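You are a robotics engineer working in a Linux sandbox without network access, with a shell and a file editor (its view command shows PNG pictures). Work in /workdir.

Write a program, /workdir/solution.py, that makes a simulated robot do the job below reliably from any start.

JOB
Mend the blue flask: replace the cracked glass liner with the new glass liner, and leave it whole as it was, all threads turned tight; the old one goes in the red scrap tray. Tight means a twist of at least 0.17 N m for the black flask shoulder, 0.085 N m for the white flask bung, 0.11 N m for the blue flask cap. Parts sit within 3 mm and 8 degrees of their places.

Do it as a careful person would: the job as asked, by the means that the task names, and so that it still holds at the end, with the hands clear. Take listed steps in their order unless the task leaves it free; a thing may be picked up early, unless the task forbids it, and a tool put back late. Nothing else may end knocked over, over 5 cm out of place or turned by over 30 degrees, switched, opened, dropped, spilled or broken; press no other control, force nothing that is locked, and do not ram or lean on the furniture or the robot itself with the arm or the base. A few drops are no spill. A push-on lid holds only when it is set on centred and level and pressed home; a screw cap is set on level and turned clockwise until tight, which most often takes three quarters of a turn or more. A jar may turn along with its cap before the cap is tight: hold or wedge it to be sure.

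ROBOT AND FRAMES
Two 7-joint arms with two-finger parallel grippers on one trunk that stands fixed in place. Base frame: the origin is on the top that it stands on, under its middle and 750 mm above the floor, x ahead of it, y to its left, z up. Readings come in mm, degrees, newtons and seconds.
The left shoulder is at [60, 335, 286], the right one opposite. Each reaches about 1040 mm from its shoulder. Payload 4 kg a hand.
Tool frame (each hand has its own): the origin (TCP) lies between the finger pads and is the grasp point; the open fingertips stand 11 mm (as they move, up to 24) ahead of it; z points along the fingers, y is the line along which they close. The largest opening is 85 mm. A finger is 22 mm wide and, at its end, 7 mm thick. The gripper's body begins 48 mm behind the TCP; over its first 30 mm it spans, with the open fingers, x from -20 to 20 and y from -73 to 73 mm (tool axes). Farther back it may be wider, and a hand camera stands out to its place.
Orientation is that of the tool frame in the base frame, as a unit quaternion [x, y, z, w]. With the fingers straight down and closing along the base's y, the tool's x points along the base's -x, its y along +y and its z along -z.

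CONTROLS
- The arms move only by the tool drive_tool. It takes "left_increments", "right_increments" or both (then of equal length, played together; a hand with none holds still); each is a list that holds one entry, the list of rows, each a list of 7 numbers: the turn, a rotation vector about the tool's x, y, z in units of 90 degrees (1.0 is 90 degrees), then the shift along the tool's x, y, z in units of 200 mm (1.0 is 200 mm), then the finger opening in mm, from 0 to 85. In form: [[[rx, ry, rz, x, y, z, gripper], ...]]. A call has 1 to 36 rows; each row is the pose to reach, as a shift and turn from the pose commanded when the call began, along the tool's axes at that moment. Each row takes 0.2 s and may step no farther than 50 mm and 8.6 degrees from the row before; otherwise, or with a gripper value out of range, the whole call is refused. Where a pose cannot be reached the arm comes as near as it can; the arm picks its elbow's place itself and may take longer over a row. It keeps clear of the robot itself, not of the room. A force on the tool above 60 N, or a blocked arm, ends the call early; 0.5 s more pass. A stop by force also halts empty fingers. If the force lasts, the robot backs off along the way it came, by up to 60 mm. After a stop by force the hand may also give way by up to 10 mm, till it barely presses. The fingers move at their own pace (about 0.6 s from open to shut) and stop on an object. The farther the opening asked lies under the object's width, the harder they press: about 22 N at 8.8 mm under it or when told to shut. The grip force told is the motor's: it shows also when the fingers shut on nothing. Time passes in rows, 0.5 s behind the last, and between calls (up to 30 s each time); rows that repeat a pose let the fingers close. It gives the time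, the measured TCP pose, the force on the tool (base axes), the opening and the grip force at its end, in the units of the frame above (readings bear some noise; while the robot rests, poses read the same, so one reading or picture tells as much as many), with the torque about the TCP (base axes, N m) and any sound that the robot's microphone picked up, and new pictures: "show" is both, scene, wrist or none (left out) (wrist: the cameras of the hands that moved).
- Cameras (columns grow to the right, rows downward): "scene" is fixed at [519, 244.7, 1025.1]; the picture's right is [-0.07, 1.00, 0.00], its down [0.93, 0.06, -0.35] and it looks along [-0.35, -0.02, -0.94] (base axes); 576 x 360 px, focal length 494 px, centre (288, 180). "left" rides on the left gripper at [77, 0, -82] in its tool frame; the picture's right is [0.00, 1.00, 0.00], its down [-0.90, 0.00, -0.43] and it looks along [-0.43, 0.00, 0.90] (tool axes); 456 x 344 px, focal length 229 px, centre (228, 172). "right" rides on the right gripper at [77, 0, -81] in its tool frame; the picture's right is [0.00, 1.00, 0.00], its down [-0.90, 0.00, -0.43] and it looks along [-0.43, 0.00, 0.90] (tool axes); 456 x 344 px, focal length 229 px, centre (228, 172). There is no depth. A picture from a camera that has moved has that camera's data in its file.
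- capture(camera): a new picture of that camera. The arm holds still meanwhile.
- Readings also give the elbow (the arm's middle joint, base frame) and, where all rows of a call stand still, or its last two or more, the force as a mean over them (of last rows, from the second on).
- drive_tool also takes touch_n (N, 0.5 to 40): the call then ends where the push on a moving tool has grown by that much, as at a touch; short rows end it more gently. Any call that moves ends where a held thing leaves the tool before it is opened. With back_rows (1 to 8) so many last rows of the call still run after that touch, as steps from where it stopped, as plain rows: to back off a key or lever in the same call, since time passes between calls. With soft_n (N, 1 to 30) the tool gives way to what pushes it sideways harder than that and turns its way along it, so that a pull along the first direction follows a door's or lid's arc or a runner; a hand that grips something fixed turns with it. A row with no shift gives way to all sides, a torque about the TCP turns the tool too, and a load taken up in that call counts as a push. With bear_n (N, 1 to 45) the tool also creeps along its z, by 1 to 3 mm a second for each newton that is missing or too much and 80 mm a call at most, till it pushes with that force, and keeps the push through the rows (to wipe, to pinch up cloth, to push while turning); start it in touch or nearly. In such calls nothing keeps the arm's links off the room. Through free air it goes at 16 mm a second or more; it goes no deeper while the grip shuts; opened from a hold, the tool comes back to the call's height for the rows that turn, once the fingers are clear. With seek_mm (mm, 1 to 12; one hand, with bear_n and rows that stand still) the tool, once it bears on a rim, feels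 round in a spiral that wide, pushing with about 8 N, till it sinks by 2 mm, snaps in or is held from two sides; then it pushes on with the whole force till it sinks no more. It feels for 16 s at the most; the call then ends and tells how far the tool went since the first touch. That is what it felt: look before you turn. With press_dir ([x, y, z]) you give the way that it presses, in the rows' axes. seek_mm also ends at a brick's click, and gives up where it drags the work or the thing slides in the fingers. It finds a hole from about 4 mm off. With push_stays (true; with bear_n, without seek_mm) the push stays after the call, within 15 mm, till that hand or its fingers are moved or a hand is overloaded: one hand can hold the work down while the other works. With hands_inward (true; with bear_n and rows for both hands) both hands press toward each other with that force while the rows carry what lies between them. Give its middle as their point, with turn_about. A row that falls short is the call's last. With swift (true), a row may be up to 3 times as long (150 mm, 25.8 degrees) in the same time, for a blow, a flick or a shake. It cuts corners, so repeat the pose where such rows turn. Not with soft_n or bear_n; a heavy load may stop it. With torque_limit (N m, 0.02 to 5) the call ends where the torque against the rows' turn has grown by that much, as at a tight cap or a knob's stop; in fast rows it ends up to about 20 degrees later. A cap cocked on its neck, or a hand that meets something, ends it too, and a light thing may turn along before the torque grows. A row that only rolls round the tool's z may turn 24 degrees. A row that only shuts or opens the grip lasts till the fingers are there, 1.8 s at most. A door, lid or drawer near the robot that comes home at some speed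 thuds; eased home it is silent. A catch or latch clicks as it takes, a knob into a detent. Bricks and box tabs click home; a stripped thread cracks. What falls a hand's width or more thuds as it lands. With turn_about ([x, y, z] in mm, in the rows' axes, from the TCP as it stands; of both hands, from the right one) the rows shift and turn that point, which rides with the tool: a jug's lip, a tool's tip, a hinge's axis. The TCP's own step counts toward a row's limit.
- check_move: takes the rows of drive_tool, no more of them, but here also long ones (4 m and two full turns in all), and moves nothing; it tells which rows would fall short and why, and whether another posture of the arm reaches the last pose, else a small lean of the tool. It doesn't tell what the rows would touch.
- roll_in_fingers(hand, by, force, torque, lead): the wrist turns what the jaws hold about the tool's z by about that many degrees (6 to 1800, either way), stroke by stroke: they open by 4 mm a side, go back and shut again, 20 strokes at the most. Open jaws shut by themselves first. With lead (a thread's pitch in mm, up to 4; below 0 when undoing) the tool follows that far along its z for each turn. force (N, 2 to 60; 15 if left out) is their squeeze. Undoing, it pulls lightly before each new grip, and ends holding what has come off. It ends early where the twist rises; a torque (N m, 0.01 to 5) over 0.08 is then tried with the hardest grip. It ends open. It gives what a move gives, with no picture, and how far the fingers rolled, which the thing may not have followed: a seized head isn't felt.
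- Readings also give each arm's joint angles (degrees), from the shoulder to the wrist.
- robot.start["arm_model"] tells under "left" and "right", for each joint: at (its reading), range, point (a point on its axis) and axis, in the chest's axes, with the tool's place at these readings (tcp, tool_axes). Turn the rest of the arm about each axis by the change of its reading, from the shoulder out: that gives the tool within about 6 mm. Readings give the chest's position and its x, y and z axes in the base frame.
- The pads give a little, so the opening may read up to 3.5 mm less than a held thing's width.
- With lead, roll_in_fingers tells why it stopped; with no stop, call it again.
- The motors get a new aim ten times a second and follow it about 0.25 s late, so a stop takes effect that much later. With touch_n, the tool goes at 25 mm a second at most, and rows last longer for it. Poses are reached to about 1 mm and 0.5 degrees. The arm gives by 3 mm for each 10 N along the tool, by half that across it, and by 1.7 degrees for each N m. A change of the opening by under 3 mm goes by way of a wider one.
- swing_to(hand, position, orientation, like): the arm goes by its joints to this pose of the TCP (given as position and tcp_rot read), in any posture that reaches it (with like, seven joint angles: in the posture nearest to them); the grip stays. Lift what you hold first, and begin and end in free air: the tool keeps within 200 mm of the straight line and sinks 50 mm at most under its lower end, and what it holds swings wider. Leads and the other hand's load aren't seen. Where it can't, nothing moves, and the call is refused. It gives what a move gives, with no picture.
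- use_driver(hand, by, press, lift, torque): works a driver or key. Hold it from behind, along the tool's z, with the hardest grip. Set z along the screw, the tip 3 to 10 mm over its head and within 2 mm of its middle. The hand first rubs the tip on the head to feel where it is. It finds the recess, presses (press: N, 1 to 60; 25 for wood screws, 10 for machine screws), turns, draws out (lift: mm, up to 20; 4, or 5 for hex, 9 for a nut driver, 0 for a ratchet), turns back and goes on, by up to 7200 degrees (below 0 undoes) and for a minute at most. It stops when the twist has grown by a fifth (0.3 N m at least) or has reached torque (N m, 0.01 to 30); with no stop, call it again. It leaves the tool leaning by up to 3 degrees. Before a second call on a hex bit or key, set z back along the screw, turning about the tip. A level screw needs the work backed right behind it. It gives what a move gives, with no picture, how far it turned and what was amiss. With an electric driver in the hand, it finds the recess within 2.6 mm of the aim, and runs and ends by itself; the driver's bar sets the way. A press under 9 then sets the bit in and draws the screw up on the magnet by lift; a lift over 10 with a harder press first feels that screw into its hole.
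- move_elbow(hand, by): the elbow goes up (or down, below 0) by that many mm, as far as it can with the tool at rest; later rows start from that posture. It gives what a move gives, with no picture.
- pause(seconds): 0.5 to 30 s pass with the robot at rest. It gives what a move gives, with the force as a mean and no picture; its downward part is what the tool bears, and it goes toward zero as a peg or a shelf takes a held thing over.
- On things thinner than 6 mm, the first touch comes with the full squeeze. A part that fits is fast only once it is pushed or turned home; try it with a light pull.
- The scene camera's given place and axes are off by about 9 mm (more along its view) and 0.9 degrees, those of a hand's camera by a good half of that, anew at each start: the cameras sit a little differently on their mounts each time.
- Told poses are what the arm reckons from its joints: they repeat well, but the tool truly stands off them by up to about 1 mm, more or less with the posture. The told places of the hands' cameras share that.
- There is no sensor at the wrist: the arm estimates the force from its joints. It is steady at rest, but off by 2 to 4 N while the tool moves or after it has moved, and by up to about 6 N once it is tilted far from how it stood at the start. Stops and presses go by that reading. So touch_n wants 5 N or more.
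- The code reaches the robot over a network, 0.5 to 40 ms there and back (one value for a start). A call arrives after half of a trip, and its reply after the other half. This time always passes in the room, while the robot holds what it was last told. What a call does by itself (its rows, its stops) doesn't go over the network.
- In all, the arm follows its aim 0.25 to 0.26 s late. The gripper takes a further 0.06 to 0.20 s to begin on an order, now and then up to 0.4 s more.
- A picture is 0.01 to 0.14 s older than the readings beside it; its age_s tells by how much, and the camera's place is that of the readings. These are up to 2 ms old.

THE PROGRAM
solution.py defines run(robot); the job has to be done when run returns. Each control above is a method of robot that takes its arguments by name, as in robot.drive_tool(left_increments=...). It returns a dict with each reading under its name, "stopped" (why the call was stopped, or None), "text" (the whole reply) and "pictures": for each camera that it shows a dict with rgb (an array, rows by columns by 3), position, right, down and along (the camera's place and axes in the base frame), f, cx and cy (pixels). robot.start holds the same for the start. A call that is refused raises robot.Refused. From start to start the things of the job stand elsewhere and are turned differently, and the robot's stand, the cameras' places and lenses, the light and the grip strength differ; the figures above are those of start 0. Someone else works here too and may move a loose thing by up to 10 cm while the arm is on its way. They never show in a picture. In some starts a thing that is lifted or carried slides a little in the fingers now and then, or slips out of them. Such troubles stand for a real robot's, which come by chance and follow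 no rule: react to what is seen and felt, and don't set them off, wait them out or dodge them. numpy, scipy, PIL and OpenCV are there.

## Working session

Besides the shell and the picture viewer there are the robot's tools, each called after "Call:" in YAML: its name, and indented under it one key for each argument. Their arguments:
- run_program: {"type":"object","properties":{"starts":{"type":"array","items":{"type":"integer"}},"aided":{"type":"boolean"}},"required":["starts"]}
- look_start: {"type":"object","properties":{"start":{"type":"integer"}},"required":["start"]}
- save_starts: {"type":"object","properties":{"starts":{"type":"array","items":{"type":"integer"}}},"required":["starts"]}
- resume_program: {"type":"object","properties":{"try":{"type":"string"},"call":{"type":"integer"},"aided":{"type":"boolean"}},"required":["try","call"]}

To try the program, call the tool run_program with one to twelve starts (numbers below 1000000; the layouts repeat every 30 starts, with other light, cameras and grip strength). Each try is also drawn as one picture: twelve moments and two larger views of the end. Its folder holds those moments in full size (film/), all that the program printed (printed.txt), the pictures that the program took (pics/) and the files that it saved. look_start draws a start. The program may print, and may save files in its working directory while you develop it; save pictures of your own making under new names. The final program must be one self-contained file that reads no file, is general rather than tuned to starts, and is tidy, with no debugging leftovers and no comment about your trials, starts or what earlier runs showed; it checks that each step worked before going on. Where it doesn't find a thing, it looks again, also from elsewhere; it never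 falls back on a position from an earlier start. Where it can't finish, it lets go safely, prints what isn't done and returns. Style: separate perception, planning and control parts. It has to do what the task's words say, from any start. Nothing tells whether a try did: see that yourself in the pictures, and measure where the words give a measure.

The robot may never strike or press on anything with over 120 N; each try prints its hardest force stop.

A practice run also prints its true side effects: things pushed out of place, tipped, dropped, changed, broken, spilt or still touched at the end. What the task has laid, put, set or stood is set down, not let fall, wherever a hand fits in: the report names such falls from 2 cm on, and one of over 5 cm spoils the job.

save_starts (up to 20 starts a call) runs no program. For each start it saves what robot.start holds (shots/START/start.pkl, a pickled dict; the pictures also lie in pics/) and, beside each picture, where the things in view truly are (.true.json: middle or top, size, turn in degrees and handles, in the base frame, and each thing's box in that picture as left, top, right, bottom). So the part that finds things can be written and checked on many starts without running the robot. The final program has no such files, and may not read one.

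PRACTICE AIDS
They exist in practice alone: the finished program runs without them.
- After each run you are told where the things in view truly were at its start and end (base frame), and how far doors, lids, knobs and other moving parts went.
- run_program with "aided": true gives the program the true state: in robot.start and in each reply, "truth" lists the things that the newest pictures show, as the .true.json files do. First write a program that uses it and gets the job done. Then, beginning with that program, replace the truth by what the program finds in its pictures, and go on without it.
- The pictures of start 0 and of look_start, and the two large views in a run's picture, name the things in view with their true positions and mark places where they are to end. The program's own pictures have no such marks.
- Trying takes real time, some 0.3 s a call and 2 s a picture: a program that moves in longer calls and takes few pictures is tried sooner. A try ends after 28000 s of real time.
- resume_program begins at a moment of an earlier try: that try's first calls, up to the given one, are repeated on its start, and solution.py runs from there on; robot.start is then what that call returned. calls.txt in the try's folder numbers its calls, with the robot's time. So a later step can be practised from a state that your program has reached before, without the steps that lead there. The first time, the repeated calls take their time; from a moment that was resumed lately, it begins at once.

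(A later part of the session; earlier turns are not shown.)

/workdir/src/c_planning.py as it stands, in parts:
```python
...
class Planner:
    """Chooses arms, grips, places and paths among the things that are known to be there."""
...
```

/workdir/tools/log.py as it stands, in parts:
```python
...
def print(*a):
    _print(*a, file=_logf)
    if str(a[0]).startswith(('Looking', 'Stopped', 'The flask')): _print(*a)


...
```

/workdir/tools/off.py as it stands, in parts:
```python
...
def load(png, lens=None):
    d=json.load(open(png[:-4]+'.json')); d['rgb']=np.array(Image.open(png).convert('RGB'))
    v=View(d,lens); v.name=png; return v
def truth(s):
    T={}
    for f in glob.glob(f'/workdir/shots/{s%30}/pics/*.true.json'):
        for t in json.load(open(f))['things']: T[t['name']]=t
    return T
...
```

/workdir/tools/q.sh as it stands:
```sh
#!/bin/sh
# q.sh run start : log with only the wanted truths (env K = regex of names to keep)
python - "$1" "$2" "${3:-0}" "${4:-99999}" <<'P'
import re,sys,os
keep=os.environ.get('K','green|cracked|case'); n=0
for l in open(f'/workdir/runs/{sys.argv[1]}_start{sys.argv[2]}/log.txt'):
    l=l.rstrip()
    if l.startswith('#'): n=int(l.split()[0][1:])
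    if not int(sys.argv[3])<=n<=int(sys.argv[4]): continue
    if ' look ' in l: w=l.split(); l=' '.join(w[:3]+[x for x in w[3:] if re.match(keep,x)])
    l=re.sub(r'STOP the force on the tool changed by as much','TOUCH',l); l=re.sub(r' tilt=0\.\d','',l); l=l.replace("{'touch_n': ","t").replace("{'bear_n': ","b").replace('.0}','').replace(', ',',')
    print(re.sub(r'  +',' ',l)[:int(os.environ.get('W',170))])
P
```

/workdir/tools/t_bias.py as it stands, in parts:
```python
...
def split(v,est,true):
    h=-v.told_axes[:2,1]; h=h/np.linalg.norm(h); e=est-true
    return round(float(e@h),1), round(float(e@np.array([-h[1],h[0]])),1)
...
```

```bash
cd /workdir; K='green|case' tools/q.sh 060 58 106 330 | cut -c1-150 | head -110
```

```text
#106 [255.7] r n=7 p=[342.3,166.9,235.5] yaw=-70 F=[0.2,1.8,-0.5] w=56.2
STEP 3 take the buffer ring off after call 106
#107 [256.4] r n=1 p=[342.1,167.1,234.8] yaw=-70 F=[1.2,1.8,0.4] w=56.2
#108 [261.5] r n=23 p=[175.1,-1.4,235.5] yaw=21 F=[3.1,1.4,2.4] w=56.2
#109 look right green:[176,-1,143]y-77t0 case:[175,0,69]y-77t0
#110 [267.5] r n=27 p=[174.8,-1.0,235.4] yaw=-109 F=[-0.4,-0.6,-1.9] w=56.2
#111 look right green:[176,-1,143]y-77t0 case:[175,0,69]y-77t0
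#112 [273.4] r n=27 p=[174.4,-1.2,235.2] yaw=-239 F=[1.8,-0.6,2.1] w=56.2
#113 look right green:[176,-1,143]y-77t0 case:[175,0,69]y-77t0
DBG neck [175.32640386 -1.46417469]
DBG perch 0.7 Perch(middle=array([175.32640386, -1.46417469,143.5 ]),,toward=0.0)
#114 [274.6] r n=1 p=[174.5,-1.2,235.2] yaw=-239 F=[1.5,-0.3,1.7] w=46.0
#115 [280.6] r n=27 p=[174.9,-1.4,234.9] yaw=-109 F=[1.1,0.9,2.3] w=46.0
#116 [281.5] r n=2 p=[174.8,-1.4,214.8] yaw=-109 F=[0.3,0.5,-0.2] w=46.0
#117 [284.4] r n=12 t7 p=[174.9,-1.3,159.6] yaw=-109 F=[2.1,-0.1,0.4] w=46.0
#118 [285.8] r n=1 p=[175.2,-1.2,160.3] yaw=-109 F=[1.5,0.0,2.7] w=40.6
#119 [286.7] r n=2 p=[175.0,-1.7,178.5] yaw=-109 F=[2.4,0.4,0.9] w=40.6
#120 [287.6] r n=2 p=[175.2,-1.8,191.1] yaw=-109 F=[1.3,0.9,1.4] w=36.3
#121 [289.7] r n=1 p=[175.2,-1.7,190.7] yaw=-109 F=[0.2,-0.7,-0.2] w=35.9
#122 [291.1] r n=2 t7 p=[175.1,-1.9,185.6] yaw=-109 F=[2.0,2.6,0.6] w=36.7
#123 [292.0] r n=1 p=[175.0,-2.0,185.5] yaw=-109 F=[0.4,1.3,-0.5] w=45.6
#124 [293.3] r n=4 p=[174.9,-1.5,216.0] yaw=-109 F=[1.3,-0.3,-0.3] w=45.6
#125 [294.2] r n=1 p=[175.0,-1.6,215.9] yaw=-109 F=[1.2,-0.5,-0.1] w=55.8
#126 [300.1] r n=27 p=[174.9,-1.4,235.1] yaw=21 F=[-0.2,1.0,1.1] w=55.8
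#127 look right green:[176,-1,143]y-77t0 case:[175,0,69]y-77t0
#128 [306.1] r n=27 p=[174.8,-2.2,235.3] yaw=-109 F=[2.0,2.1,2.0] w=55.8
#129 look right green:[176,-1,143]y-77t0 case:[175,0,69]y-77t0
#130 [312.1] r n=27 p=[174.7,-1.7,235.2] yaw=-239 F=[0.9,1.7,0.7] w=55.8
#131 look right green:[176,-1,143]y-77t0 case:[175,0,69]y-77t0
DBG neck [175.43744529 -1.55815999]
DBG perch 0.73 Perch(middle=array([175.43744529, -1.55815999,143.5 ]),,toward=0.0)
#132 [313.3] r n=1 p=[174.8,-1.7,235.2] yaw=-239 F=[0.8,1.2,0.0] w=45.6
#133 [319.2] r n=27 p=[175.0,-1.3,235.0] yaw=-109 F=[1.3,2.2,1.3] w=45.6
#134 [320.1] r n=2 p=[175.1,-1.4,215.0] yaw=-109 F=[2.2,-0.3,1.2] w=45.6
#135 [323.1] r n=12 t7 p=[175.2,-1.8,159.5] yaw=-109 F=[2.3,0.8,0.1] w=45.6
#136 [324.6] r n=1 p=[175.3,-1.7,160.3] yaw=-109 F=[1.7,0.3,3.6] w=40.6
#137 [325.5] r n=2 p=[175.5,-1.5,178.5] yaw=-109 F=[2.7,1.2,1.7] w=40.6
#138 [326.4] r n=2 p=[175.2,-2.1,190.8] yaw=-109 F=[1.2,-1.2,-1.3] w=36.7
#139 [327.8] r n=1 p=[175.3,-2.0,190.7] yaw=-109 F=[1.0,-1.8,-2.3] w=36.7
#140 [329.9] r n=2 t7 p=[175.6,-1.6,185.4] yaw=-109 F=[1.5,0.9,2.2] w=37.1
#141 [330.8] r n=1 p=[175.6,-1.6,185.3] yaw=-109 F=[1.5,0.3,2.5] w=45.6
#142 [332.1] r n=4 p=[175.2,-2.0,215.3] yaw=-109 F=[2.7,1.1,0.8] w=45.6
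#143 [333.0] r n=1 p=[175.2,-2.0,215.3] yaw=-109 F=[2.7,0.3,1.2] w=55.8
#144 [338.9] r n=27 p=[174.9,-1.5,235.1] yaw=21 F=[0.9,-0.3,0.8] w=55.8
#145 look right green:[176,-1,143]y-77t0 case:[176,-1,69]y-77t0
#146 [344.9] r n=27 p=[175.3,-1.6,234.9] yaw=-109 F=[2.3,2.6,-0.6] w=55.8
#147 look right green:[176,-1,143]y-77t0 case:[176,-1,69]y-77t0
#148 [350.8] r n=27 p=[175.0,-1.7,235.2] yaw=-239 F=[0.3,-0.6,0.9] w=55.8
#149 look right green:[176,-1,143]y-77t0 case:[176,-1,69]y-77t0
DBG neck [175.55084892 -2.15489421]
DBG perch 0.72 Perch(middle=array([175.55084892, -2.15489421,143.5 ]),,toward=0.0)
#150 [352.0] r n=1 p=[175.0,-1.6,235.2] yaw=-239 F=[0.3,-1.0,0.9] w=45.6
#151 [358.0] r n=27 p=[175.6,-2.3,234.8] yaw=-109 F=[0.7,-1.3,2.1] w=45.6
#152 [358.9] r n=2 p=[175.3,-2.1,215.3] yaw=-109 F=[1.1,-0.4,1.4] w=45.6
#153 [361.8] r n=12 t7 p=[175.1,-2.6,159.5] yaw=-109 F=[2.2,-0.5,-0.1] w=45.6
#154 [362.7] r n=1 p=[175.3,-2.6,160.2] yaw=-109 F=[2.3,0.6,1.0] w=40.6
#155 [363.6] r n=2 p=[175.4,-2.2,178.4] yaw=-109 F=[0.5,0.2,3.4] w=40.6
#156 [364.5] r n=2 p=[175.8,-2.3,190.6] yaw=-109 F=[1.6,-0.6,0.1] w=36.3
#157 [366.6] r n=1 p=[175.6,-1.9,190.8] yaw=-109 F=[1.7,1.9,-1.7] w=36.3
#158 [368.4] r n=2 t7 p=[175.0,-1.9,185.6] yaw=-109 F=[0.7,-0.1,3.2] w=36.7
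#159 [369.4] r n=1 p=[175.0,-1.9,185.4] yaw=-109 F=[0.8,0.0,0.9] w=46.4
#160 [370.7] r n=4 p=[175.2,-2.3,215.4] yaw=-109 F=[2.0,1.6,2.3] w=46.4
#161 [371.6] r n=1 p=[175.2,-2.3,215.3] yaw=-109 F=[2.2,1.5,2.2] w=56.6
#162 [377.5] r n=27 p=[175.0,-1.8,235.1] yaw=21 F=[0.7,0.9,0.4] w=56.6
#163 look right green:[175,-1,143]y-76t0 case:[175,-1,69]y-77t0
#164 [383.4] r n=27 p=[175.2,-1.9,235.1] yaw=-109 F=[1.3,0.6,2.4] w=56.6
#165 look right green:[175,-1,143]y-76t0 case:[175,-1,69]y-77t0
#166 [389.4] r n=27 p=[175.5,-1.9,235.5] yaw=-239 F=[0.1,-0.8,0.5] w=56.6
#167 look right green:[175,-1,143]y-76t0 case:[175,-1,69]y-77t0
DBG neck [174.91054709 -1.82986865]
DBG perch 0.73 Perch(middle=array([174.91054709, -1.82986865,143.5 ]),,toward=0.0)
#168 [390.6] r n=1 p=[175.5,-2.0,235.5] yaw=-239 F=[-0.2,-1.2,0.1] w=46.4
#169 [396.6] r n=27 p=[174.8,-1.4,235.5] yaw=-109 F=[2.5,-0.2,3.6] w=46.4
#170 [397.5] r n=2 p=[175.1,-1.7,214.9] yaw=-109 F=[1.5,-1.0,2.4] w=46.4
#171 [400.4] r n=12 t7 p=[174.7,-2.3,159.5] yaw=-109 F=[0.4,0.8,1.3] w=46.4
#172 [402.1] r n=1 p=[174.8,-1.9,160.2] yaw=-109 F=[-0.3,0.2,4.0] w=40.6
#173 [403.0] r n=2 p=[174.8,-2.3,178.1] yaw=-109 F=[2.3,-0.2,0.5] w=40.6
#174 [403.9] r n=2 p=[174.8,-2.4,191.3] yaw=-109 F=[0.1,1.5,-0.7] w=36.7
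#175 [405.3] r n=1 p=[174.8,-2.2,190.9] yaw=-109 F=[3.9,0.8,0.1] w=36.7
#176 [407.6] r n=2 t7 p=[175.0,-1.9,185.4] yaw=-109 F=[2.0,0.1,0.9] w=36.7
#177 [408.5] r n=1 p=[175.0,-2.0,185.4] yaw=-109 F=[2.0,0.2,2.0] w=46.0
#178 [409.9] r n=4 p=[174.8,-2.0,215.2] yaw=-109 F=[1.1,0.6,-1.5] w=45.6
#179 [410.8] r n=1 p=[174.8,-2.0,215.1] yaw=-109 F=[0.9,1.0,-1.3] w=56.2
#180 [416.7] r n=27 p=[174.0,-1.5,234.8] yaw=21 F=[2.1,0.8,1.8] w=56.2
#181 look right green:[175,-1,143]y-75t0 case:[175,-1,69]y-77t0
#182 [422.6] r n=27 p=[174.4,-1.4,234.7] yaw=-109 F=[1.4,0.1,1.2] w=56.2
#183 look right green:[175,-1,143]y-75t0 case:[175,-1,69]y-77t0
#184 [428.6] r n=27 p=[174.7,-1.7,235.0] yaw=-239 F=[1.8,2.7,1.6] w=55.8
#185 look right green:[175,-1,143]y-75t0 case:[175,-1,69]y-77t0
DBG neck [175.18919886 -1.84077602]
DBG perch 0.7 Perch(middle=array([175.18919886, -1.84077602,143.5 ]),,toward=0.0)
#186 [429.8] r n=1 p=[174.7,-1.6,235.0] yaw=-239 F=[1.6,2.5,1.6] w=45.6
#187 [435.7] r n=27 p=[174.7,-1.8,234.8] yaw=-109 F=[2.0,-1.1,1.3] w=46.0
#188 [436.6] r n=2 p=[174.8,-2.1,214.6] yaw=-109 F=[0.7,1.9,0.4] w=45.6
#189 [439.6] r n=12 t7 p=[174.6,-2.4,159.5] yaw=-109 F=[2.2,0.1,2.6] w=45.6
#190 [440.7] r n=1 p=[175.0,-2.2,160.3] yaw=-109 F=[0.8,-1.4,3.5] w=40.6
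#191 [441.6] r n=2 p=[175.4,-2.1,178.2] yaw=-109 F=[1.4,-0.5,0.0] w=40.6
#192 [442.5] r n=2 p=[174.8,-2.1,190.7] yaw=-109 F=[0.9,0.5,-0.1] w=36.3
#193 [443.9] r n=1 p=[174.7,-2.1,191.0] yaw=-109 F=[1.1,1.8,-0.6] w=34.7
#194 [445.5] r n=2 t7 p=[174.6,-1.3,185.5] yaw=-109 F=[1.8,1.3,2.9] w=34.3
#195 [446.2] r n=1 p=[174.8,-1.8,185.2] yaw=-109 F=[2.9,0.5,-1.4] w=46.4
#196 [447.5] r n=4 p=[175.2,-2.5,215.7] yaw=-109 F=[0.4,-0.8,-0.7] w=46.4
#197 [448.4] r n=1 p=[175.2,-2.5,215.6] yaw=-109 F=[0.3,-0.9,-0.3] w=56.6
#198 [454.3] r n=27 p=[174.7,-1.8,235.5] yaw=21 F=[1.1,1.2,1.1] w=56.6
#199 look right green:[175,-1,143]y-75t0 case:[175,-1,69]y-77t0
#200 [460.3] r n=27 p=[175.2,-1.9,235.0] yaw=-109 F=[-0.3,0.8,-0.2] w=56.6
#201 look right green:[175,-1,143]y-75t0 case:[175,-1,69]y-77t0
#202 [466.2] r n=27 p=[174.9,-2.0,235.1] yaw=-239 F=[3.1,-3.3,1.9] w=56.6
#203 look right green:[175,-1,143]y-75t0 case:[175,-1,69]y-77t0
DBG neck [174.62961722 -1.52255724]
```

```bash
cd /workdir; K='green|case' W=200 tools/q.sh 060 50 95 140; echo;  K='green|case' W=200 tools/q.sh 060 31 190 240 | tail -22; cat runs/060_start50/printed.txt | tail -3
```

```text
#95 [199.9] l n=10 p=[175.0,-300.7,227.3] yaw=-175 F=[-0.3,0.6,0.4] w=59.7
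#96 [201.0] l n=3 p=[175.2,-300.8,299.6] yaw=-175 F=[-1.6,0.2,0.2] w=59.7
#97 look left green:[175,-302,143]y-82t0 case:[175,-301,69]y-82t0
#98 [207.5] l n=29 p=[299.0,-68.7,258.4] yaw=17 F=[-0.3,0.7,0.3] w=59.7
#99 [209.8] l n=9 p=[317.6,-36.0,102.1] yaw=-5 F=[-0.5,0.5,0.7] w=59.7
#100 [212.3] move_l n=0 {'by': 119.79719207999813} p=[317.6,-35.9,102.1] yaw=-6 F=[-0.1,0.4,0.4] w=59.7
#101 [215.9] l n=15 t7 p=[318.0,-35.7,53.5] yaw=-6 F=[-0.8,0.7,1.8] w=59.7 TOUCH
DBG set down the flask's top 53.5 52.0
#102 [217.0] l n=1 p=[318.0,-35.7,53.4] yaw=-6 F=[-1.6,-0.2,1.5] w=80.5
#103 [218.8] l n=6 p=[315.0,-34.4,234.7] yaw=-5 F=[-1.0,0.6,0.8] w=80.5
STEP 2 take the upper rings off after call 103
#104 [219.7] l n=1 p=[315.0,-34.6,234.5] yaw=-5 F=[-0.6,0.5,0.7] w=56.4
#105 [227.0] l n=33 p=[176.1,-300.7,235.2] yaw=-209 F=[-1.7,0.5,1.8] w=56.4
#106 [227.9] l n=2 p=[176.3,-301.2,215.7] yaw=-209 F=[-0.1,0.1,0.6] w=56.4
#107 [228.9] l n=2 p=[175.4,-301.4,214.4] yaw=-209 F=[-0.5,0.3,0.2] w=56.4
#108 [231.2] l n=9 t7 p=[175.4,-301.3,172.0] yaw=-209 F=[-1.8,-0.4,1.6] w=56.4
#109 [232.8] l n=1 p=[175.4,-301.3,172.4] yaw=-209 F=[-0.3,-0.1,2.4] w=40.0
#110 [234.8] l n=7 p=[175.4,-300.7,214.9] yaw=-209 F=[-0.9,0.3,0.2] w=40.0
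#111 [240.9] l n=35 p=[565.3,5.5,333.3] yaw=-213 tilt=5.4 F=[-7.4,0.8,5.6] w=40.0 STOP the force on the tool passed its limit a stops so far: 1,the hardest at 71 N
#112 [242.5] l n=11 p=[564.0,7.2,291.7] yaw=-213 tilt=3.7 F=[-2.4,2.3,0.8] w=40.0 STOP the force on the tool passed its limit a stops so far: 2,the hardest at 71 N
#113 [247.7] l n=36 t7 p=[564.1,4.9,186.7] yaw=-213 tilt=1.9 F=[-1.6,1.3,1.3] w=40.0 TOUCH stops so far: 2,the hardest at 71 N
#114 [248.6] l n=2 p=[562.9,5.9,191.0] yaw=-213 F=[-3.5,-1.3,-1.1] w=40.0 stops so far: 2,the hardest at 71 N
#115 [250.0] l n=36 t7 p=[564.0,6.3,190.2] yaw=-213 F=[-2.6,1.0,0.3] w=40.0 TOUCH stops so far: 2,the hardest at 71 N
#116 [250.9] l n=2 p=[561.9,6.6,192.4] yaw=-213 F=[-6.3,-1.3,0.9] w=40.0 stops so far: 2,the hardest at 71 N
#117 [252.5] l n=36 t7 p=[562.8,7.1,189.4] yaw=-213 F=[-3.5,1.6,0.4] w=40.0 TOUCH stops so far: 2,the hardest at 71 N
#118 [253.4] l n=1 p=[562.9,7.3,189.4] yaw=-213 F=[-5.3,-0.5,0.6] w=55.9 heard: thud | stops so far: 2,the hardest at 71 N
#119 [260.4] l n=31 p=[259.9,526.7,455.0] yaw=-135 F=[-1.6,1.2,-1.0] w=55.9 stops so far: 2,the hardest at 71 N
#120 [262.9] swingl n=0 {'position': [259.9,526.7,455.0],'orientation': [0.923,0.385,-0.005,-0.002],'like': [-45.0,-5.0,0.0,85.0,0.0,100.0,0.0]} p=[259.9,526.8,455.2] yaw=-135 F=[-0.3,-0.5,1.5] w=55.9
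Stopped: the left arm is held up on its way: stopped in row 27 (left hand): the force on the tool passed its limit at 71 N (the readings are from after the stop); the commanded pose is now the measure

#216 [504.2] l n=27 p=[124.5,51.1,235.5] yaw=-257 F=[-0.3,-0.4,0.2] w=46.2
#217 [505.2] l n=2 p=[124.7,51.2,215.7] yaw=-257 F=[-1.0,0.1,1.0] w=46.2
#218 [506.1] l n=2 p=[125.2,50.3,214.8] yaw=-257 F=[-0.8,0.5,0.1] w=46.2
#219 [509.1] l n=12 t7 p=[125.5,49.9,159.7] yaw=-257 F=[-0.3,-1.1,0.3] w=46.2
#220 [510.2] l n=1 p=[125.5,49.9,160.2] yaw=-257 F=[0.5,-0.9,2.1] w=38.8
#221 [511.2] l n=2 p=[125.3,50.4,178.1] yaw=-257 F=[-1.4,-1.3,-1.5] w=38.8
#222 [512.1] l n=2 p=[125.2,50.5,190.7] yaw=-257 F=[-0.9,-0.5,-0.7] w=35.4
#223 [513.7] l n=1 p=[125.5,49.9,192.1] yaw=-257 F=[-0.6,0.3,3.1] w=18.0
#224 [514.8] l n=3 p=[125.2,50.3,215.4] yaw=-257 F=[-1.4,1.0,-0.5] w=18.0
#225 [519.9] l n=31 p=[507.5,51.5,333.9] yaw=-212 tilt=1.6 F=[-2.5,-0.8,1.5] w=18.0 STOP the force on the tool passed its limit a stops so far: 1,the hardest at 60 N
#226 [522.7] l n=11 p=[503.6,52.9,233.1] yaw=-212 tilt=1.4 F=[-2.4,-0.5,0.6] w=18.0 stops so far: 1,the hardest at 60 N
#227 [523.6] l n=2 p=[507.1,51.8,235.0] yaw=-212 F=[-1.5,-0.5,1.2] w=18.0 stops so far: 1,the hardest at 60 N
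#228 [526.4] l n=27 p=[512.1,58.7,334.0] yaw=-213 tilt=4.0 F=[-1.6,0.7,-0.9] w=18.0 STOP the force on the tool passed its limit a stops so far: 2,the hardest at 61 N
#229 [530.8] l n=36 t7 p=[513.2,58.9,246.0] yaw=-213 tilt=2.5 F=[-2.6,0.2,0.6] w=18.0 TOUCH stops so far: 2,the hardest at 61 N
#230 [531.8] l n=2 p=[511.9,58.3,249.3] yaw=-213 F=[-1.3,0.3,-0.2] w=18.0 stops so far: 2,the hardest at 61 N
#231 [539.8] l n=36 t7 p=[511.8,58.5,181.0] yaw=-213 F=[-1.7,-0.4,1.6] w=18.0 TOUCH stops so far: 2,the hardest at 61 N
#232 [540.8] l n=2 p=[511.9,58.8,185.7] yaw=-212 F=[-0.3,-0.4,0.5] w=18.0 stops so far: 2,the hardest at 61 N
#233 [542.4] l n=36 t7 p=[511.7,58.5,180.9] yaw=-212 F=[-1.5,-0.4,1.7] w=18.0 TOUCH stops so far: 2,the hardest at 61 N
#234 [543.6] l n=1 p=[511.5,58.6,181.3] yaw=-212 F=[-1.4,-0.1,1.5] w=56.1 heard: thud | stops so far: 2,the hardest at 61 N
#235 [550.4] l n=31 p=[258.9,528.6,450.2] yaw=-135 F=[-1.3,-1.0,1.4] w=56.1 stops so far: 2,the hardest at 61 N
#236 [552.4] swingl n=0 {'position': [258.9,528.6,450.2],'orientation': [0.925,0.381,0.002,0.002],'like': [-45.0,-5.0,0.0,85.0,0.0,100.0,0.0]} p=[258.6,528.5,450.2] yaw=-135 F=[-1.2,-1.7,1.3] w=56.1 s
Stopped: the left arm is held up on its way: stopped in row 19 (left hand): the force on the tool passed its limit at 60 N (the readings are from after the stop); the commanded pose is now the measure
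Stopped: the left arm is held up on its way: stopped in row 27 (left hand): the force on the tool passed its limit at 71 N (the readings are from after the stop); the commanded pose is now the measured one. Not done: take the upper rings off; take the buffer ring off; put the cracked liner in the scrap tray; put the new liner in; put the buffer ring back; put the upper rings back; put the top back; screw the shoulder tight; make sure that the cap is tight.
```

View /workdir/runs/060_start50/film.png

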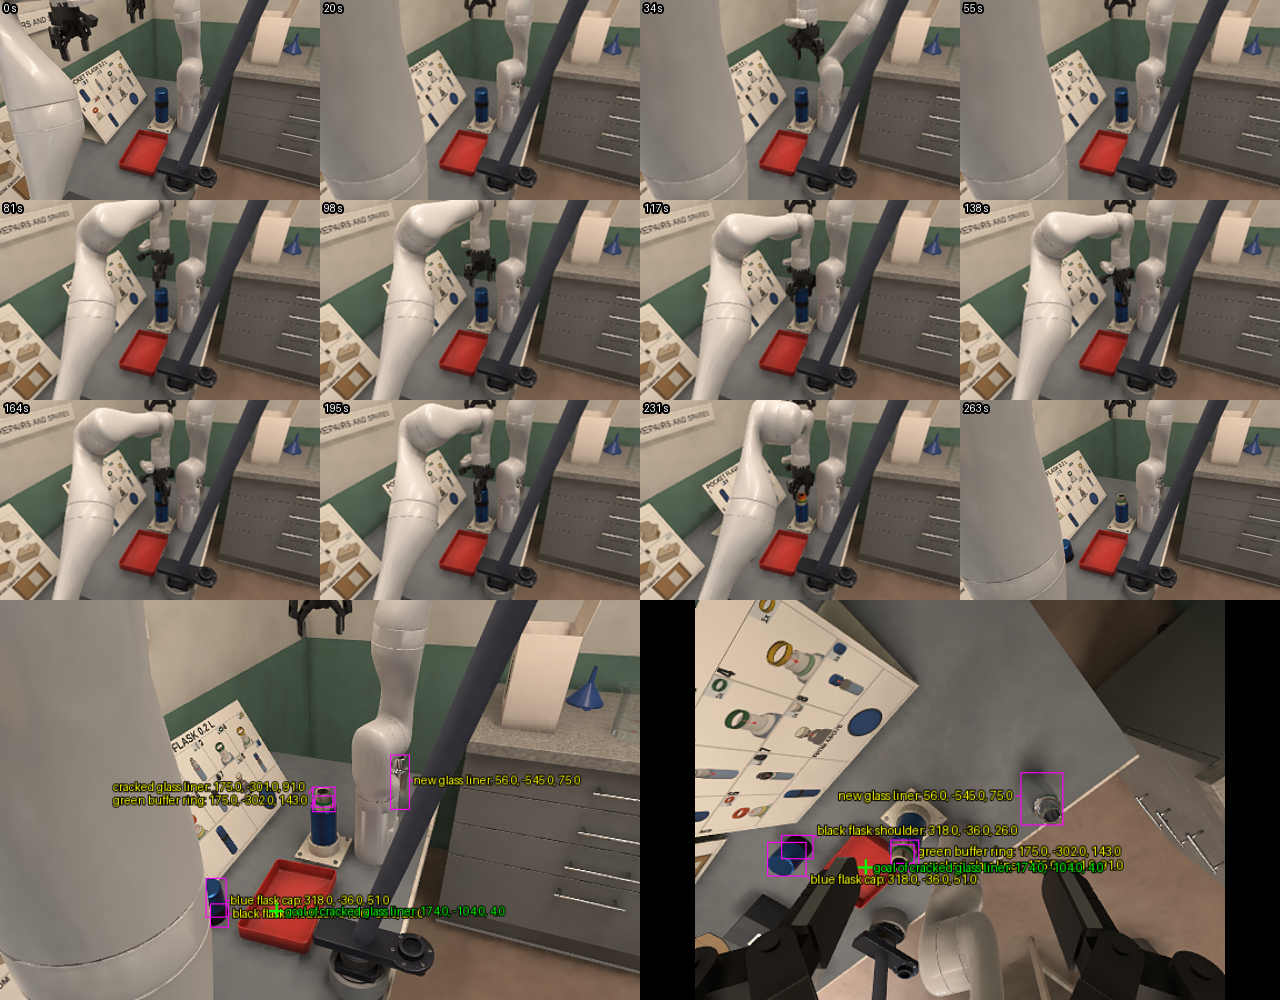

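```bash
cd /workdir; ls shots | head -50; python - <<'P'
import pickle,numpy as np
for s in (31,50):
    st=pickle.load(open(f'runs/060_start{s}/state2.pkl','rb'))
    print(s,{k:[ (np.round(p[0]).tolist(),p[1],p[2]) for p in v] for k,v in st['things'].items()})
P
python - <<'P'
import json,glob
for s in (1,20):
    f=glob.glob(f'/workdir/shots/{s}/pics/*scene*.true.json')+glob.glob(f'/workdir/shots/{s}/*scene*.true.json')
    print(f)
    for t in json.load(open(f[0])): print({k:v for k,v in t.items() if k!='box'})
P
```

```text
0
1
10
11
12
13
14
15
16
17
18
19
2
20
21
22
23
24
25
26
27
28
29
3
4
5
6
7
8
9
31 {'the flask': [([124.0, 51.0], 72.0, 12.0), ([124.0, 51.0], 42.0, 40.0), ([124.0, 51.0], 32.0, 169.0)], 'the new liner': [([77.0, -70.0], 26.5, 131.0), ([77.0, -70.0], 16.2, 154.0)], 'the scrap tray': [([244.0, 353.0], 26.5, 131.0), ([244.0, 353.0], 16.2, 154.0)], "the flask's top": [([194.0, -61.0], 33.0, 75.0)], 'the pair of upper rings': [([180.0, -187.0], 20.0, 21.0)], 'the buffer ring': [([656.0, 51.0], 28.0, 9.0)]}
50 {'the flask': [([175.0, -301.0], 72.0, 12.0), ([175.0, -301.0], 42.0, 40.0), ([175.0, -301.0], 32.0, 169.0)], 'the new liner': [([55.0, -547.0], 26.5, 131.0), ([55.0, -547.0], 16.2, 154.0)], 'the scrap tray': [([174.0, -101.0], 26.5, 131.0), ([174.0, -101.0], 16.2, 154.0)], "the flask's top": [([315.0, -35.0], 33.0, 75.0)], 'the pair of upper rings': [([651.0, 49.0], 20.0, 21.0)], 'the buffer ring': [([651.0, 161.0], 28.0, 9.0)]}
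['/workdir/shots/1/pics/000_scene.true.json']Traceback (most recent call last):
  File "<stdin>", line 5, in <module>
AttributeError: 'str' object has no attribute 'items'
```

```bash
cd /workdir; python - <<'P'
import json,glob
for s in (1,20):
    f=glob.glob(f'/workdir/shots/{s}/pics/*scene*.true.json')
    d=json.load(open(f[0]))
    print(type(d), list(d)[:5] if isinstance(d,dict) else '')
    for t in (d['things'] if isinstance(d,dict) and 'things' in d else d): print(t)
P
ls tools; ls runs | tail -40; cat tools/off.py
```

```text
<class 'dict'> ['time_s', 'things']
{'name': 'new glass liner', 'centre': [76.0, -71.0, 75.0], 'size': [53.0, 53.0, 150.0], 'yaw': -84.0, 'tilt': 0, 'foot_top_z': [0.0, 150.0], 'box': [304, 274, 338, 360]}
{'name': 'black flask shoulder', 'centre': [125.0, 50.0, 146.0], 'size': [64.0, 64.0, 52.0], 'yaw': -90.0, 'tilt': 0, 'foot_top_z': [120.0, 173.0], 'box': [278, 235, 314, 258]}
{'name': 'blue flask cap', 'centre': [125.0, 50.0, 171.0], 'size': [60.0, 60.0, 48.0], 'yaw': -90.0, 'tilt': 0, 'foot_top_z': [147.0, 195.0], 'box': [279, 202, 314, 244]}
{'name': 'scrap tray', 'top': [250.0, 355.0, 4.0], 'size': [194.0, 134.0], 'yaw': -124.0}
{'name': 'flask leaflet', 'centre': [391.0, -32.0, 133.0], 'size': [420.0, 193.0, 265.0], 'yaw': -97.0, 'tilt': 0, 'foot_top_z': [0.0, 265.0], 'box': [325, 106, 569, 319]}
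{'name': 'mailer leaflet', 'centre': [489.0, 620.0, 133.0], 'size': [420.0, 193.0, 265.0], 'yaw': -90.0, 'tilt': 0, 'foot_top_z': [0.0, 265.0], 'box': [209, 43, 341, 181]}
{'name': 'blue flask case', 'centre': [125.0, 50.0, 69.0], 'size': [60.0, 60.0, 122.0], 'yaw': -90.0, 'tilt': 0, 'foot_top_z': [8.0, 130.0], 'box': [279, 251, 313, 294]}
{'name': 'label feeder', 'centre': [196.0, 580.0, 38.0], 'size': [120.0, 118.0, 75.0], 'yaw': -90.0, 'tilt': 0, 'foot_top_z': [0.0, 75.0], 'box': [161, 149, 222, 181]}
{'name': 'red scrap tray', 'centre': [250.0, 355.0, 18.0], 'size': [200.0, 140.0, 35.0], 'yaw': -124.0, 'tilt': 0, 'foot_top_z': [0.0, 35.0], 'box': [227, 175, 287, 231]}
<class 'dict'> ['time_s', 'things']
{'name': 'new glass liner', 'centre': [56.0, -545.0, 75.0], 'size': [53.0, 53.0, 150.0], 'yaw': -104.0, 'tilt': 0, 'foot_top_z': [0.0, 150.0], 'box': [354, 155, 375, 202]}
{'name': 'black flask shoulder', 'centre': [175.0, -300.0, 146.0], 'size': [64.0, 64.0, 52.0], 'yaw': -90.0, 'tilt': 0, 'foot_top_z': [120.0, 173.0], 'box': [270, 186, 280, 200]}
{'name': 'blue flask cap', 'centre': [175.0, -300.0, 171.0], 'size': [60.0, 60.0, 48.0], 'yaw': -90.0, 'tilt': 0, 'foot_top_z': [147.0, 195.0], 'box': [270, 165, 288, 192]}
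{'name': 'scrap tray', 'top': [174.0, -104.0, 4.0], 'size': [194.0, 134.0], 'yaw': -87.0}
{'name': 'flask leaflet', 'centre': [451.0, -307.0, 133.0], 'size': [420.0, 193.0, 265.0], 'yaw': -91.0, 'tilt': 0, 'foot_top_z': [0.0, 265.0], 'box': [134, 80, 281, 235]}
{'name': 'mailer leaflet', 'centre': [539.0, 270.0, 133.0], 'size': [420.0, 193.0, 265.0], 'yaw': -90.0, 'tilt': 0, 'foot_top_z': [0.0, 265.0], 'box': [0, 154, 120, 337]}
base.py
cols.py
crops.py
e1.py
e2.py
e3.py
e4.py
e5.py
e6.py
e7.py
e8.py
ed.py
kin.py
lay.py
log.py
mk.sh
mkexp.sh
mkres.py
mont.py
off.py
p.sh
q.sh
s.sh
s1.py
s2.py
t_bias.py
t_cal.py
t_cal2.py
t_find.py
t_flask.py
t_lift.py
t_map.py
t_model.py
t_mouth.py
t_neck.py
t_perch.py
t_plan.py
t_rep.py
t_seat.py
tri.py
039_start8
040_start8
041_start8
042_start8
043_start8
044_start8
045_start8
046_start8
047_start0
048_start0
048_start22
048_start8
049_start8
050_start8
051_start8
052_start8
053_start8
054_start8
055_start0
055_start13
055_start8
056_start13
057_start13
058_start13
059_start0
059_start13
059_start17
059_start22
059_start5
059_start8
060_start30
060_start31
060_start33
060_start38
060_start39
060_start42
060_start43
060_start48
060_start50
060_start58
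"""offline helpers"""
import json,glob,pickle,re,sys,os
import numpy as np
from PIL import Image, ImageDraw
exec(''.join(open(f'/workdir/src/{n}').read() for n in ('a_base.py','b_perception.py','c_planning.py')))
def load(png, lens=None):
    d=json.load(open(png[:-4]+'.json')); d['rgb']=np.array(Image.open(png).convert('RGB'))
    v=View(d,lens); v.name=png; return v
def truth(s):
    T={}
    for f in glob.glob(f'/workdir/shots/{s%30}/pics/*.true.json'):
        for t in json.load(open(f))['things']: T[t['name']]=t
    return T
def txy(s,key):
    for n,t in truth(s).items():
        if key in n: return np.array(t.get('centre',t.get('top'))[:2])
def overlay(view, pts, scale=3, colour=(255,255,0), im=None):
    im=im or Image.fromarray(view.rgb.astype(np.uint8)).resize((view.rgb.shape[1]*scale,view.rgb.shape[0]*scale),Image.BICUBIC)
    d=ImageDraw.Draw(im)
    for u,v in (np.asarray(pts)+.5)*scale:
        if np.isfinite(u): d.ellipse((u-1,v-1,u+1,v+1),fill=colour)
    return im
def montage(ims,cols,out):
    w=max(i.width for i in ims); h=max(i.height for i in ims)
    M=Image.new('RGB',(w*cols,h*((len(ims)+cols-1)//cols)))
    for i,im in enumerate(ims): M.paste(im,((i%cols)*w,(i//cols)*h))
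    M.save(out)
```

```bash
cd /workdir; python - <<'P'
exec(open('tools/off.py').read())
for s in range(30):
    T=truth(s); st=pickle.load(open(f'shots/{s}/start.pkl','rb'))
    pl=Planner(st)
    out=[]
    for n,t in T.items():
        if any(k in n for k in ('shoulder','flask cap','scrap tray')) and n!='red scrap tray': continue
        if 'centre' in t: out.append(f"{n.split()[-2][:5]}{n.split()[-1][:4]}:{t['centre'][0]:.0f},{t['centre'][1]:.0f}"+(f"y{t['yaw']:.0f}" if 'leaf' in n else ''))
    print(s, 'feet',pl.arms['left'].foot.round(),pl.arms['right'].foot.round(), ' '.join(out))
P
```

```text
0 feet [ 60. 330.] [  60. -330.] glassline:202,464
1 feet [ 60. 330.] [  60. -330.] glassline:76,-71 flaskleaf:391,-32y-97 maileleaf:489,620y-90 flaskcase:125,50 labelfeed:196,580 scraptray:250,355
2 feet [ 60. 330.] [  60. -330.] glassline:298,-289 flaskleaf:468,-111y-92 flaskcase:175,-100
3 feet [ 60. 330.] [  60. -330.] glassline:282,-441 flaskleaf:477,-283y-92 flaskcase:175,-200 scraptray:225,83
4 feet [ 60. 330.] [  60. -330.] glassline:237,519 scraptray:257,94 flaskcase:175,350
5 feet [ 60. 330.] [  60. -330.] glassline:279,-484 flaskleaf:478,-88y-104
6 feet [ 60. 330.] [  60. -330.] glassline:60,-207 flaskleaf:471,49y-91 maileleaf:489,620y-90 flaskcase:125,50 addrelabe:156,580 labelfeed:196,580 scraptray:239,333
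7 feet [ 60. 330.] [  60. -330.] glassline:313,-210 flaskleaf:513,5y-92 flaskcase:175,-100 scraptray:233,151
8 feet [ 60. 330.] [  60. -330.] glassline:58,685 addrelabe:144,120 innerwall:233,-19 frontear:329,-107 walltop:233,-57 outerwall:233,-96 labelfeed:104,120 flaskcase:175,650 frontwall:330,-230 flaskleaf:-104,533y89 backear:137,-107 brownmail:233,-230
9 feet [ 60. 330.] [  60. -330.] glassline:113,182 scraptray:256,-294 flaskcase:175,-50
10 feet [ 60. 330.] [  60. -330.] glassline:280,-276 flaskleaf:500,-170y-90
11 feet [ 60. 330.] [  60. -330.] glassline:268,-238 flaskleaf:463,-118y-101 flaskcase:175,-100
12 feet [ 60. 330.] [  60. -330.] glassline:183,-84 maileleaf:539,620y-90 flaskleaf:473,161y-84 addrelabe:206,580 labelfeed:246,580 flaskcase:175,50
13 feet [ 60. 330.] [  60. -330.] glassline:273,-43 flaskleaf:485,18y-95 scraptray:249,138 flaskcase:175,-50
14 feet [ 60. 330.] [  60. -330.] glassline:98,-224 flaskleaf:426,-77y-94
15 feet [ 60. 330.] [  60. -330.] glassline:259,-111 flaskleaf:435,21y-82 flaskcase:175,-100
16 feet [ 60. 330.] [  60. -330.] glassline:169,-334 flaskleaf:458,-183y-107
17 feet [ 60. 330.] [  60. -330.] glassline:308,428 scraptray:227,129 flaskcase:175,350 addrelabe:144,-180 labelfeed:104,-180
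18 feet [ 60. 330.] [  60. -330.] glassline:60,584 flaskleaf:-107,697y83 flaskcase:175,650 addrelabe:145,120 innerwall:233,-19 frontear:329,-107 walltop:233,-57
19 feet [ 60. 330.] [  60. -330.] glassline:146,-118 flaskleaf:442,-258y-82
20 feet [ 60. 330.] [  60. -330.] glassline:56,-545 flaskleaf:451,-307y-91 maileleaf:539,270y-90
21 feet [ 60. 330.] [  60. -330.] glassline:293,-365 flaskleaf:508,-164y-87
22 feet [ 60. 330.] [  60. -330.] glassline:223,-239 flaskleaf:481,-115y-81 flaskcase:175,-100
23 feet [ 60. 330.] [  60. -330.] glassline:298,-244 flaskleaf:511,-174y-92
24 feet [ 60. 330.] [  60. -330.] glassline:238,526 flaskcase:175,350
25 feet [ 60. 330.] [  60. -330.] glassline:205,-431 flaskleaf:450,-281y-110
26 feet [ 60. 330.] [  60. -330.] glassline:94,620 flaskleaf:-59,731y92 flaskcase:175,650 addrelabe:145,120 innerwall:233,-19 frontear:329,-107 walltop:233,-57 outerwall:233,-96 labelfeed:104,120
27 feet [ 60. 330.] [  60. -330.] glassline:316,-321 flaskleaf:517,-116y-89 flaskcase:175,-100
28 feet [ 60. 330.] [  60. -330.] glassline:227,-150 flaskleaf:484,-61y-99 flaskcase:175,0 scraptray:182,181
29 feet [ 60. 330.] [  60. -330.] glassline:232,-264 flaskleaf:475,27y-83 flaskcase:175,0 scraptray:209,212
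```

```bash
cd /workdir; cat tools/t_map.py | head -60; cat tools/t_plan.py | head -60; ls runs/060_start50/pics | head -30
```

```text
import sys,time; sys.path.insert(0,'/workdir/tools')
from off import *
np.set_printoptions(suppress=True,linewidth=200)
ims=[]
for run in sorted(glob.glob(sys.argv[1])):
    s=int(run.split('start')[1]); F=txy(s,'flask cap'); N=txy(s,'new glass'); T=txy(s,'scrap'); V=[]
    for side in ('left','right'):
        lens=Lens(); vs=[load(f,lens) for f in sorted(glob.glob(f'{run}/pics/*_{side}.png')) if '000_' not in f][:6]
        if not vs: continue
        xy,sh=fit_outline(vs,CAP,F,True); V+=vs
    caps=MAST+[((60,y,0),(60,y,300),50) for y in (330,-330)]; C=clutter_of(V,caps)
    t=time.time()
    n=spot_liner(V,(200,F[1]),(250,450),[Post(np.array([-45.,0]),60,0),Post(F,32,0)],C); t1=time.time()
    tr=spot_tray(V,(200,F[1]),(250,500)); t2=time.time()
    print(s,N,n,T,tr,len(C),round(t1-t,1),round(t2-t1,1),round(time.time()-t2,1))
    im=Image.new('RGB',(1440//2,660//2),(255,255,255)); d=ImageDraw.Draw(im)
    def P(p): return ((p[1]-F[1]+720)/2,(p[0]+100)/2)
    for c in C:
        u,v=P(c); g=int(220-c[3]*.75); d.rectangle((u-3,v-3,u+3,v+3),fill=(g,g,255 if c[3]<50 else g))
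    for p,col in ((F,'blue'),(N,'green'),(tr,'red'),((60,330),'orange'),((60,-330),'orange'),((0,0),'orange')):
        if p is not None: u,v=P(p); d.ellipse((u-10,v-10,u+10,v+10),outline=col,width=2)
    d.text((3,3),str(s),fill='yellow'); ims.append(im)
    ims.append(Image.fromarray(np.uint8(np.hstack([v.rgb*(0.4+0.6*bare_bench(v,caps)[...,None])+[0,60,0]*bare_bench(v,caps)[...,None] for v in V[1:5:2]]).clip(0,255))))
montage(ims,2,'/workdir/view/a.png')
import sys,time; sys.path.insert(0,'/workdir/tools')
from off import *
for s in range(30):
    P=Planner(pickle.load(open(f'/workdir/shots/{s}/start.pkl','rb')))
    F,N,T=txy(s,'flask cap'),txy(s,'new glass'),txy(s,'scrap')
    if T is None: T=np.array([178.,88])
    P.things['flask']=flask_posts(F); P.things['new']=liner_posts(N)
    t=time.time()
    st=Stand(F,(156.,180.),80.,('flask',)); side=P.turner(st); b=P.arms[side].bearing(F)
    w=np.array(P.stroke(side,st,400))-b; k=np.array(P.stroke(side,st))-b
    fl=Stand(F,(167.,240.,330.),56.,('flask',))
    old=P.carrier(P.sides_by_distance(F),fl,Stand(T,(155.,330.),56.))
    new=P.carrier(P.sides_by_distance(F),fl,Stand(N,(151.,330.),56.,('new',)))
    vp={x:[len(P.viewpoints(x,F,z)) for z in (330,235,220)] for x in P.arms}
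    print(s,F,side,w.round(),k.round(),'old',old,'new',new,round(P.best_yaw(new[0],Stand(N,(151.,330.),56.,('new',)),new[1])[0],1) if new else None,vp,round(time.time()-t,1))
000_left.json
000_left.png
000_right.json
000_right.png
000_scene.json
000_scene.png
009_scene.json
009_scene.png
012_right.json
012_right.png
014_right.json
014_right.png
017_right.json
017_right.png
019_right.json
019_right.png
022_right.json
022_right.png
025_right.json
025_right.png
030_left.json
030_left.png
032_left.json
032_left.png
035_left.json
035_left.png
037_left.json
037_left.png
040_left.json
040_left.png
```

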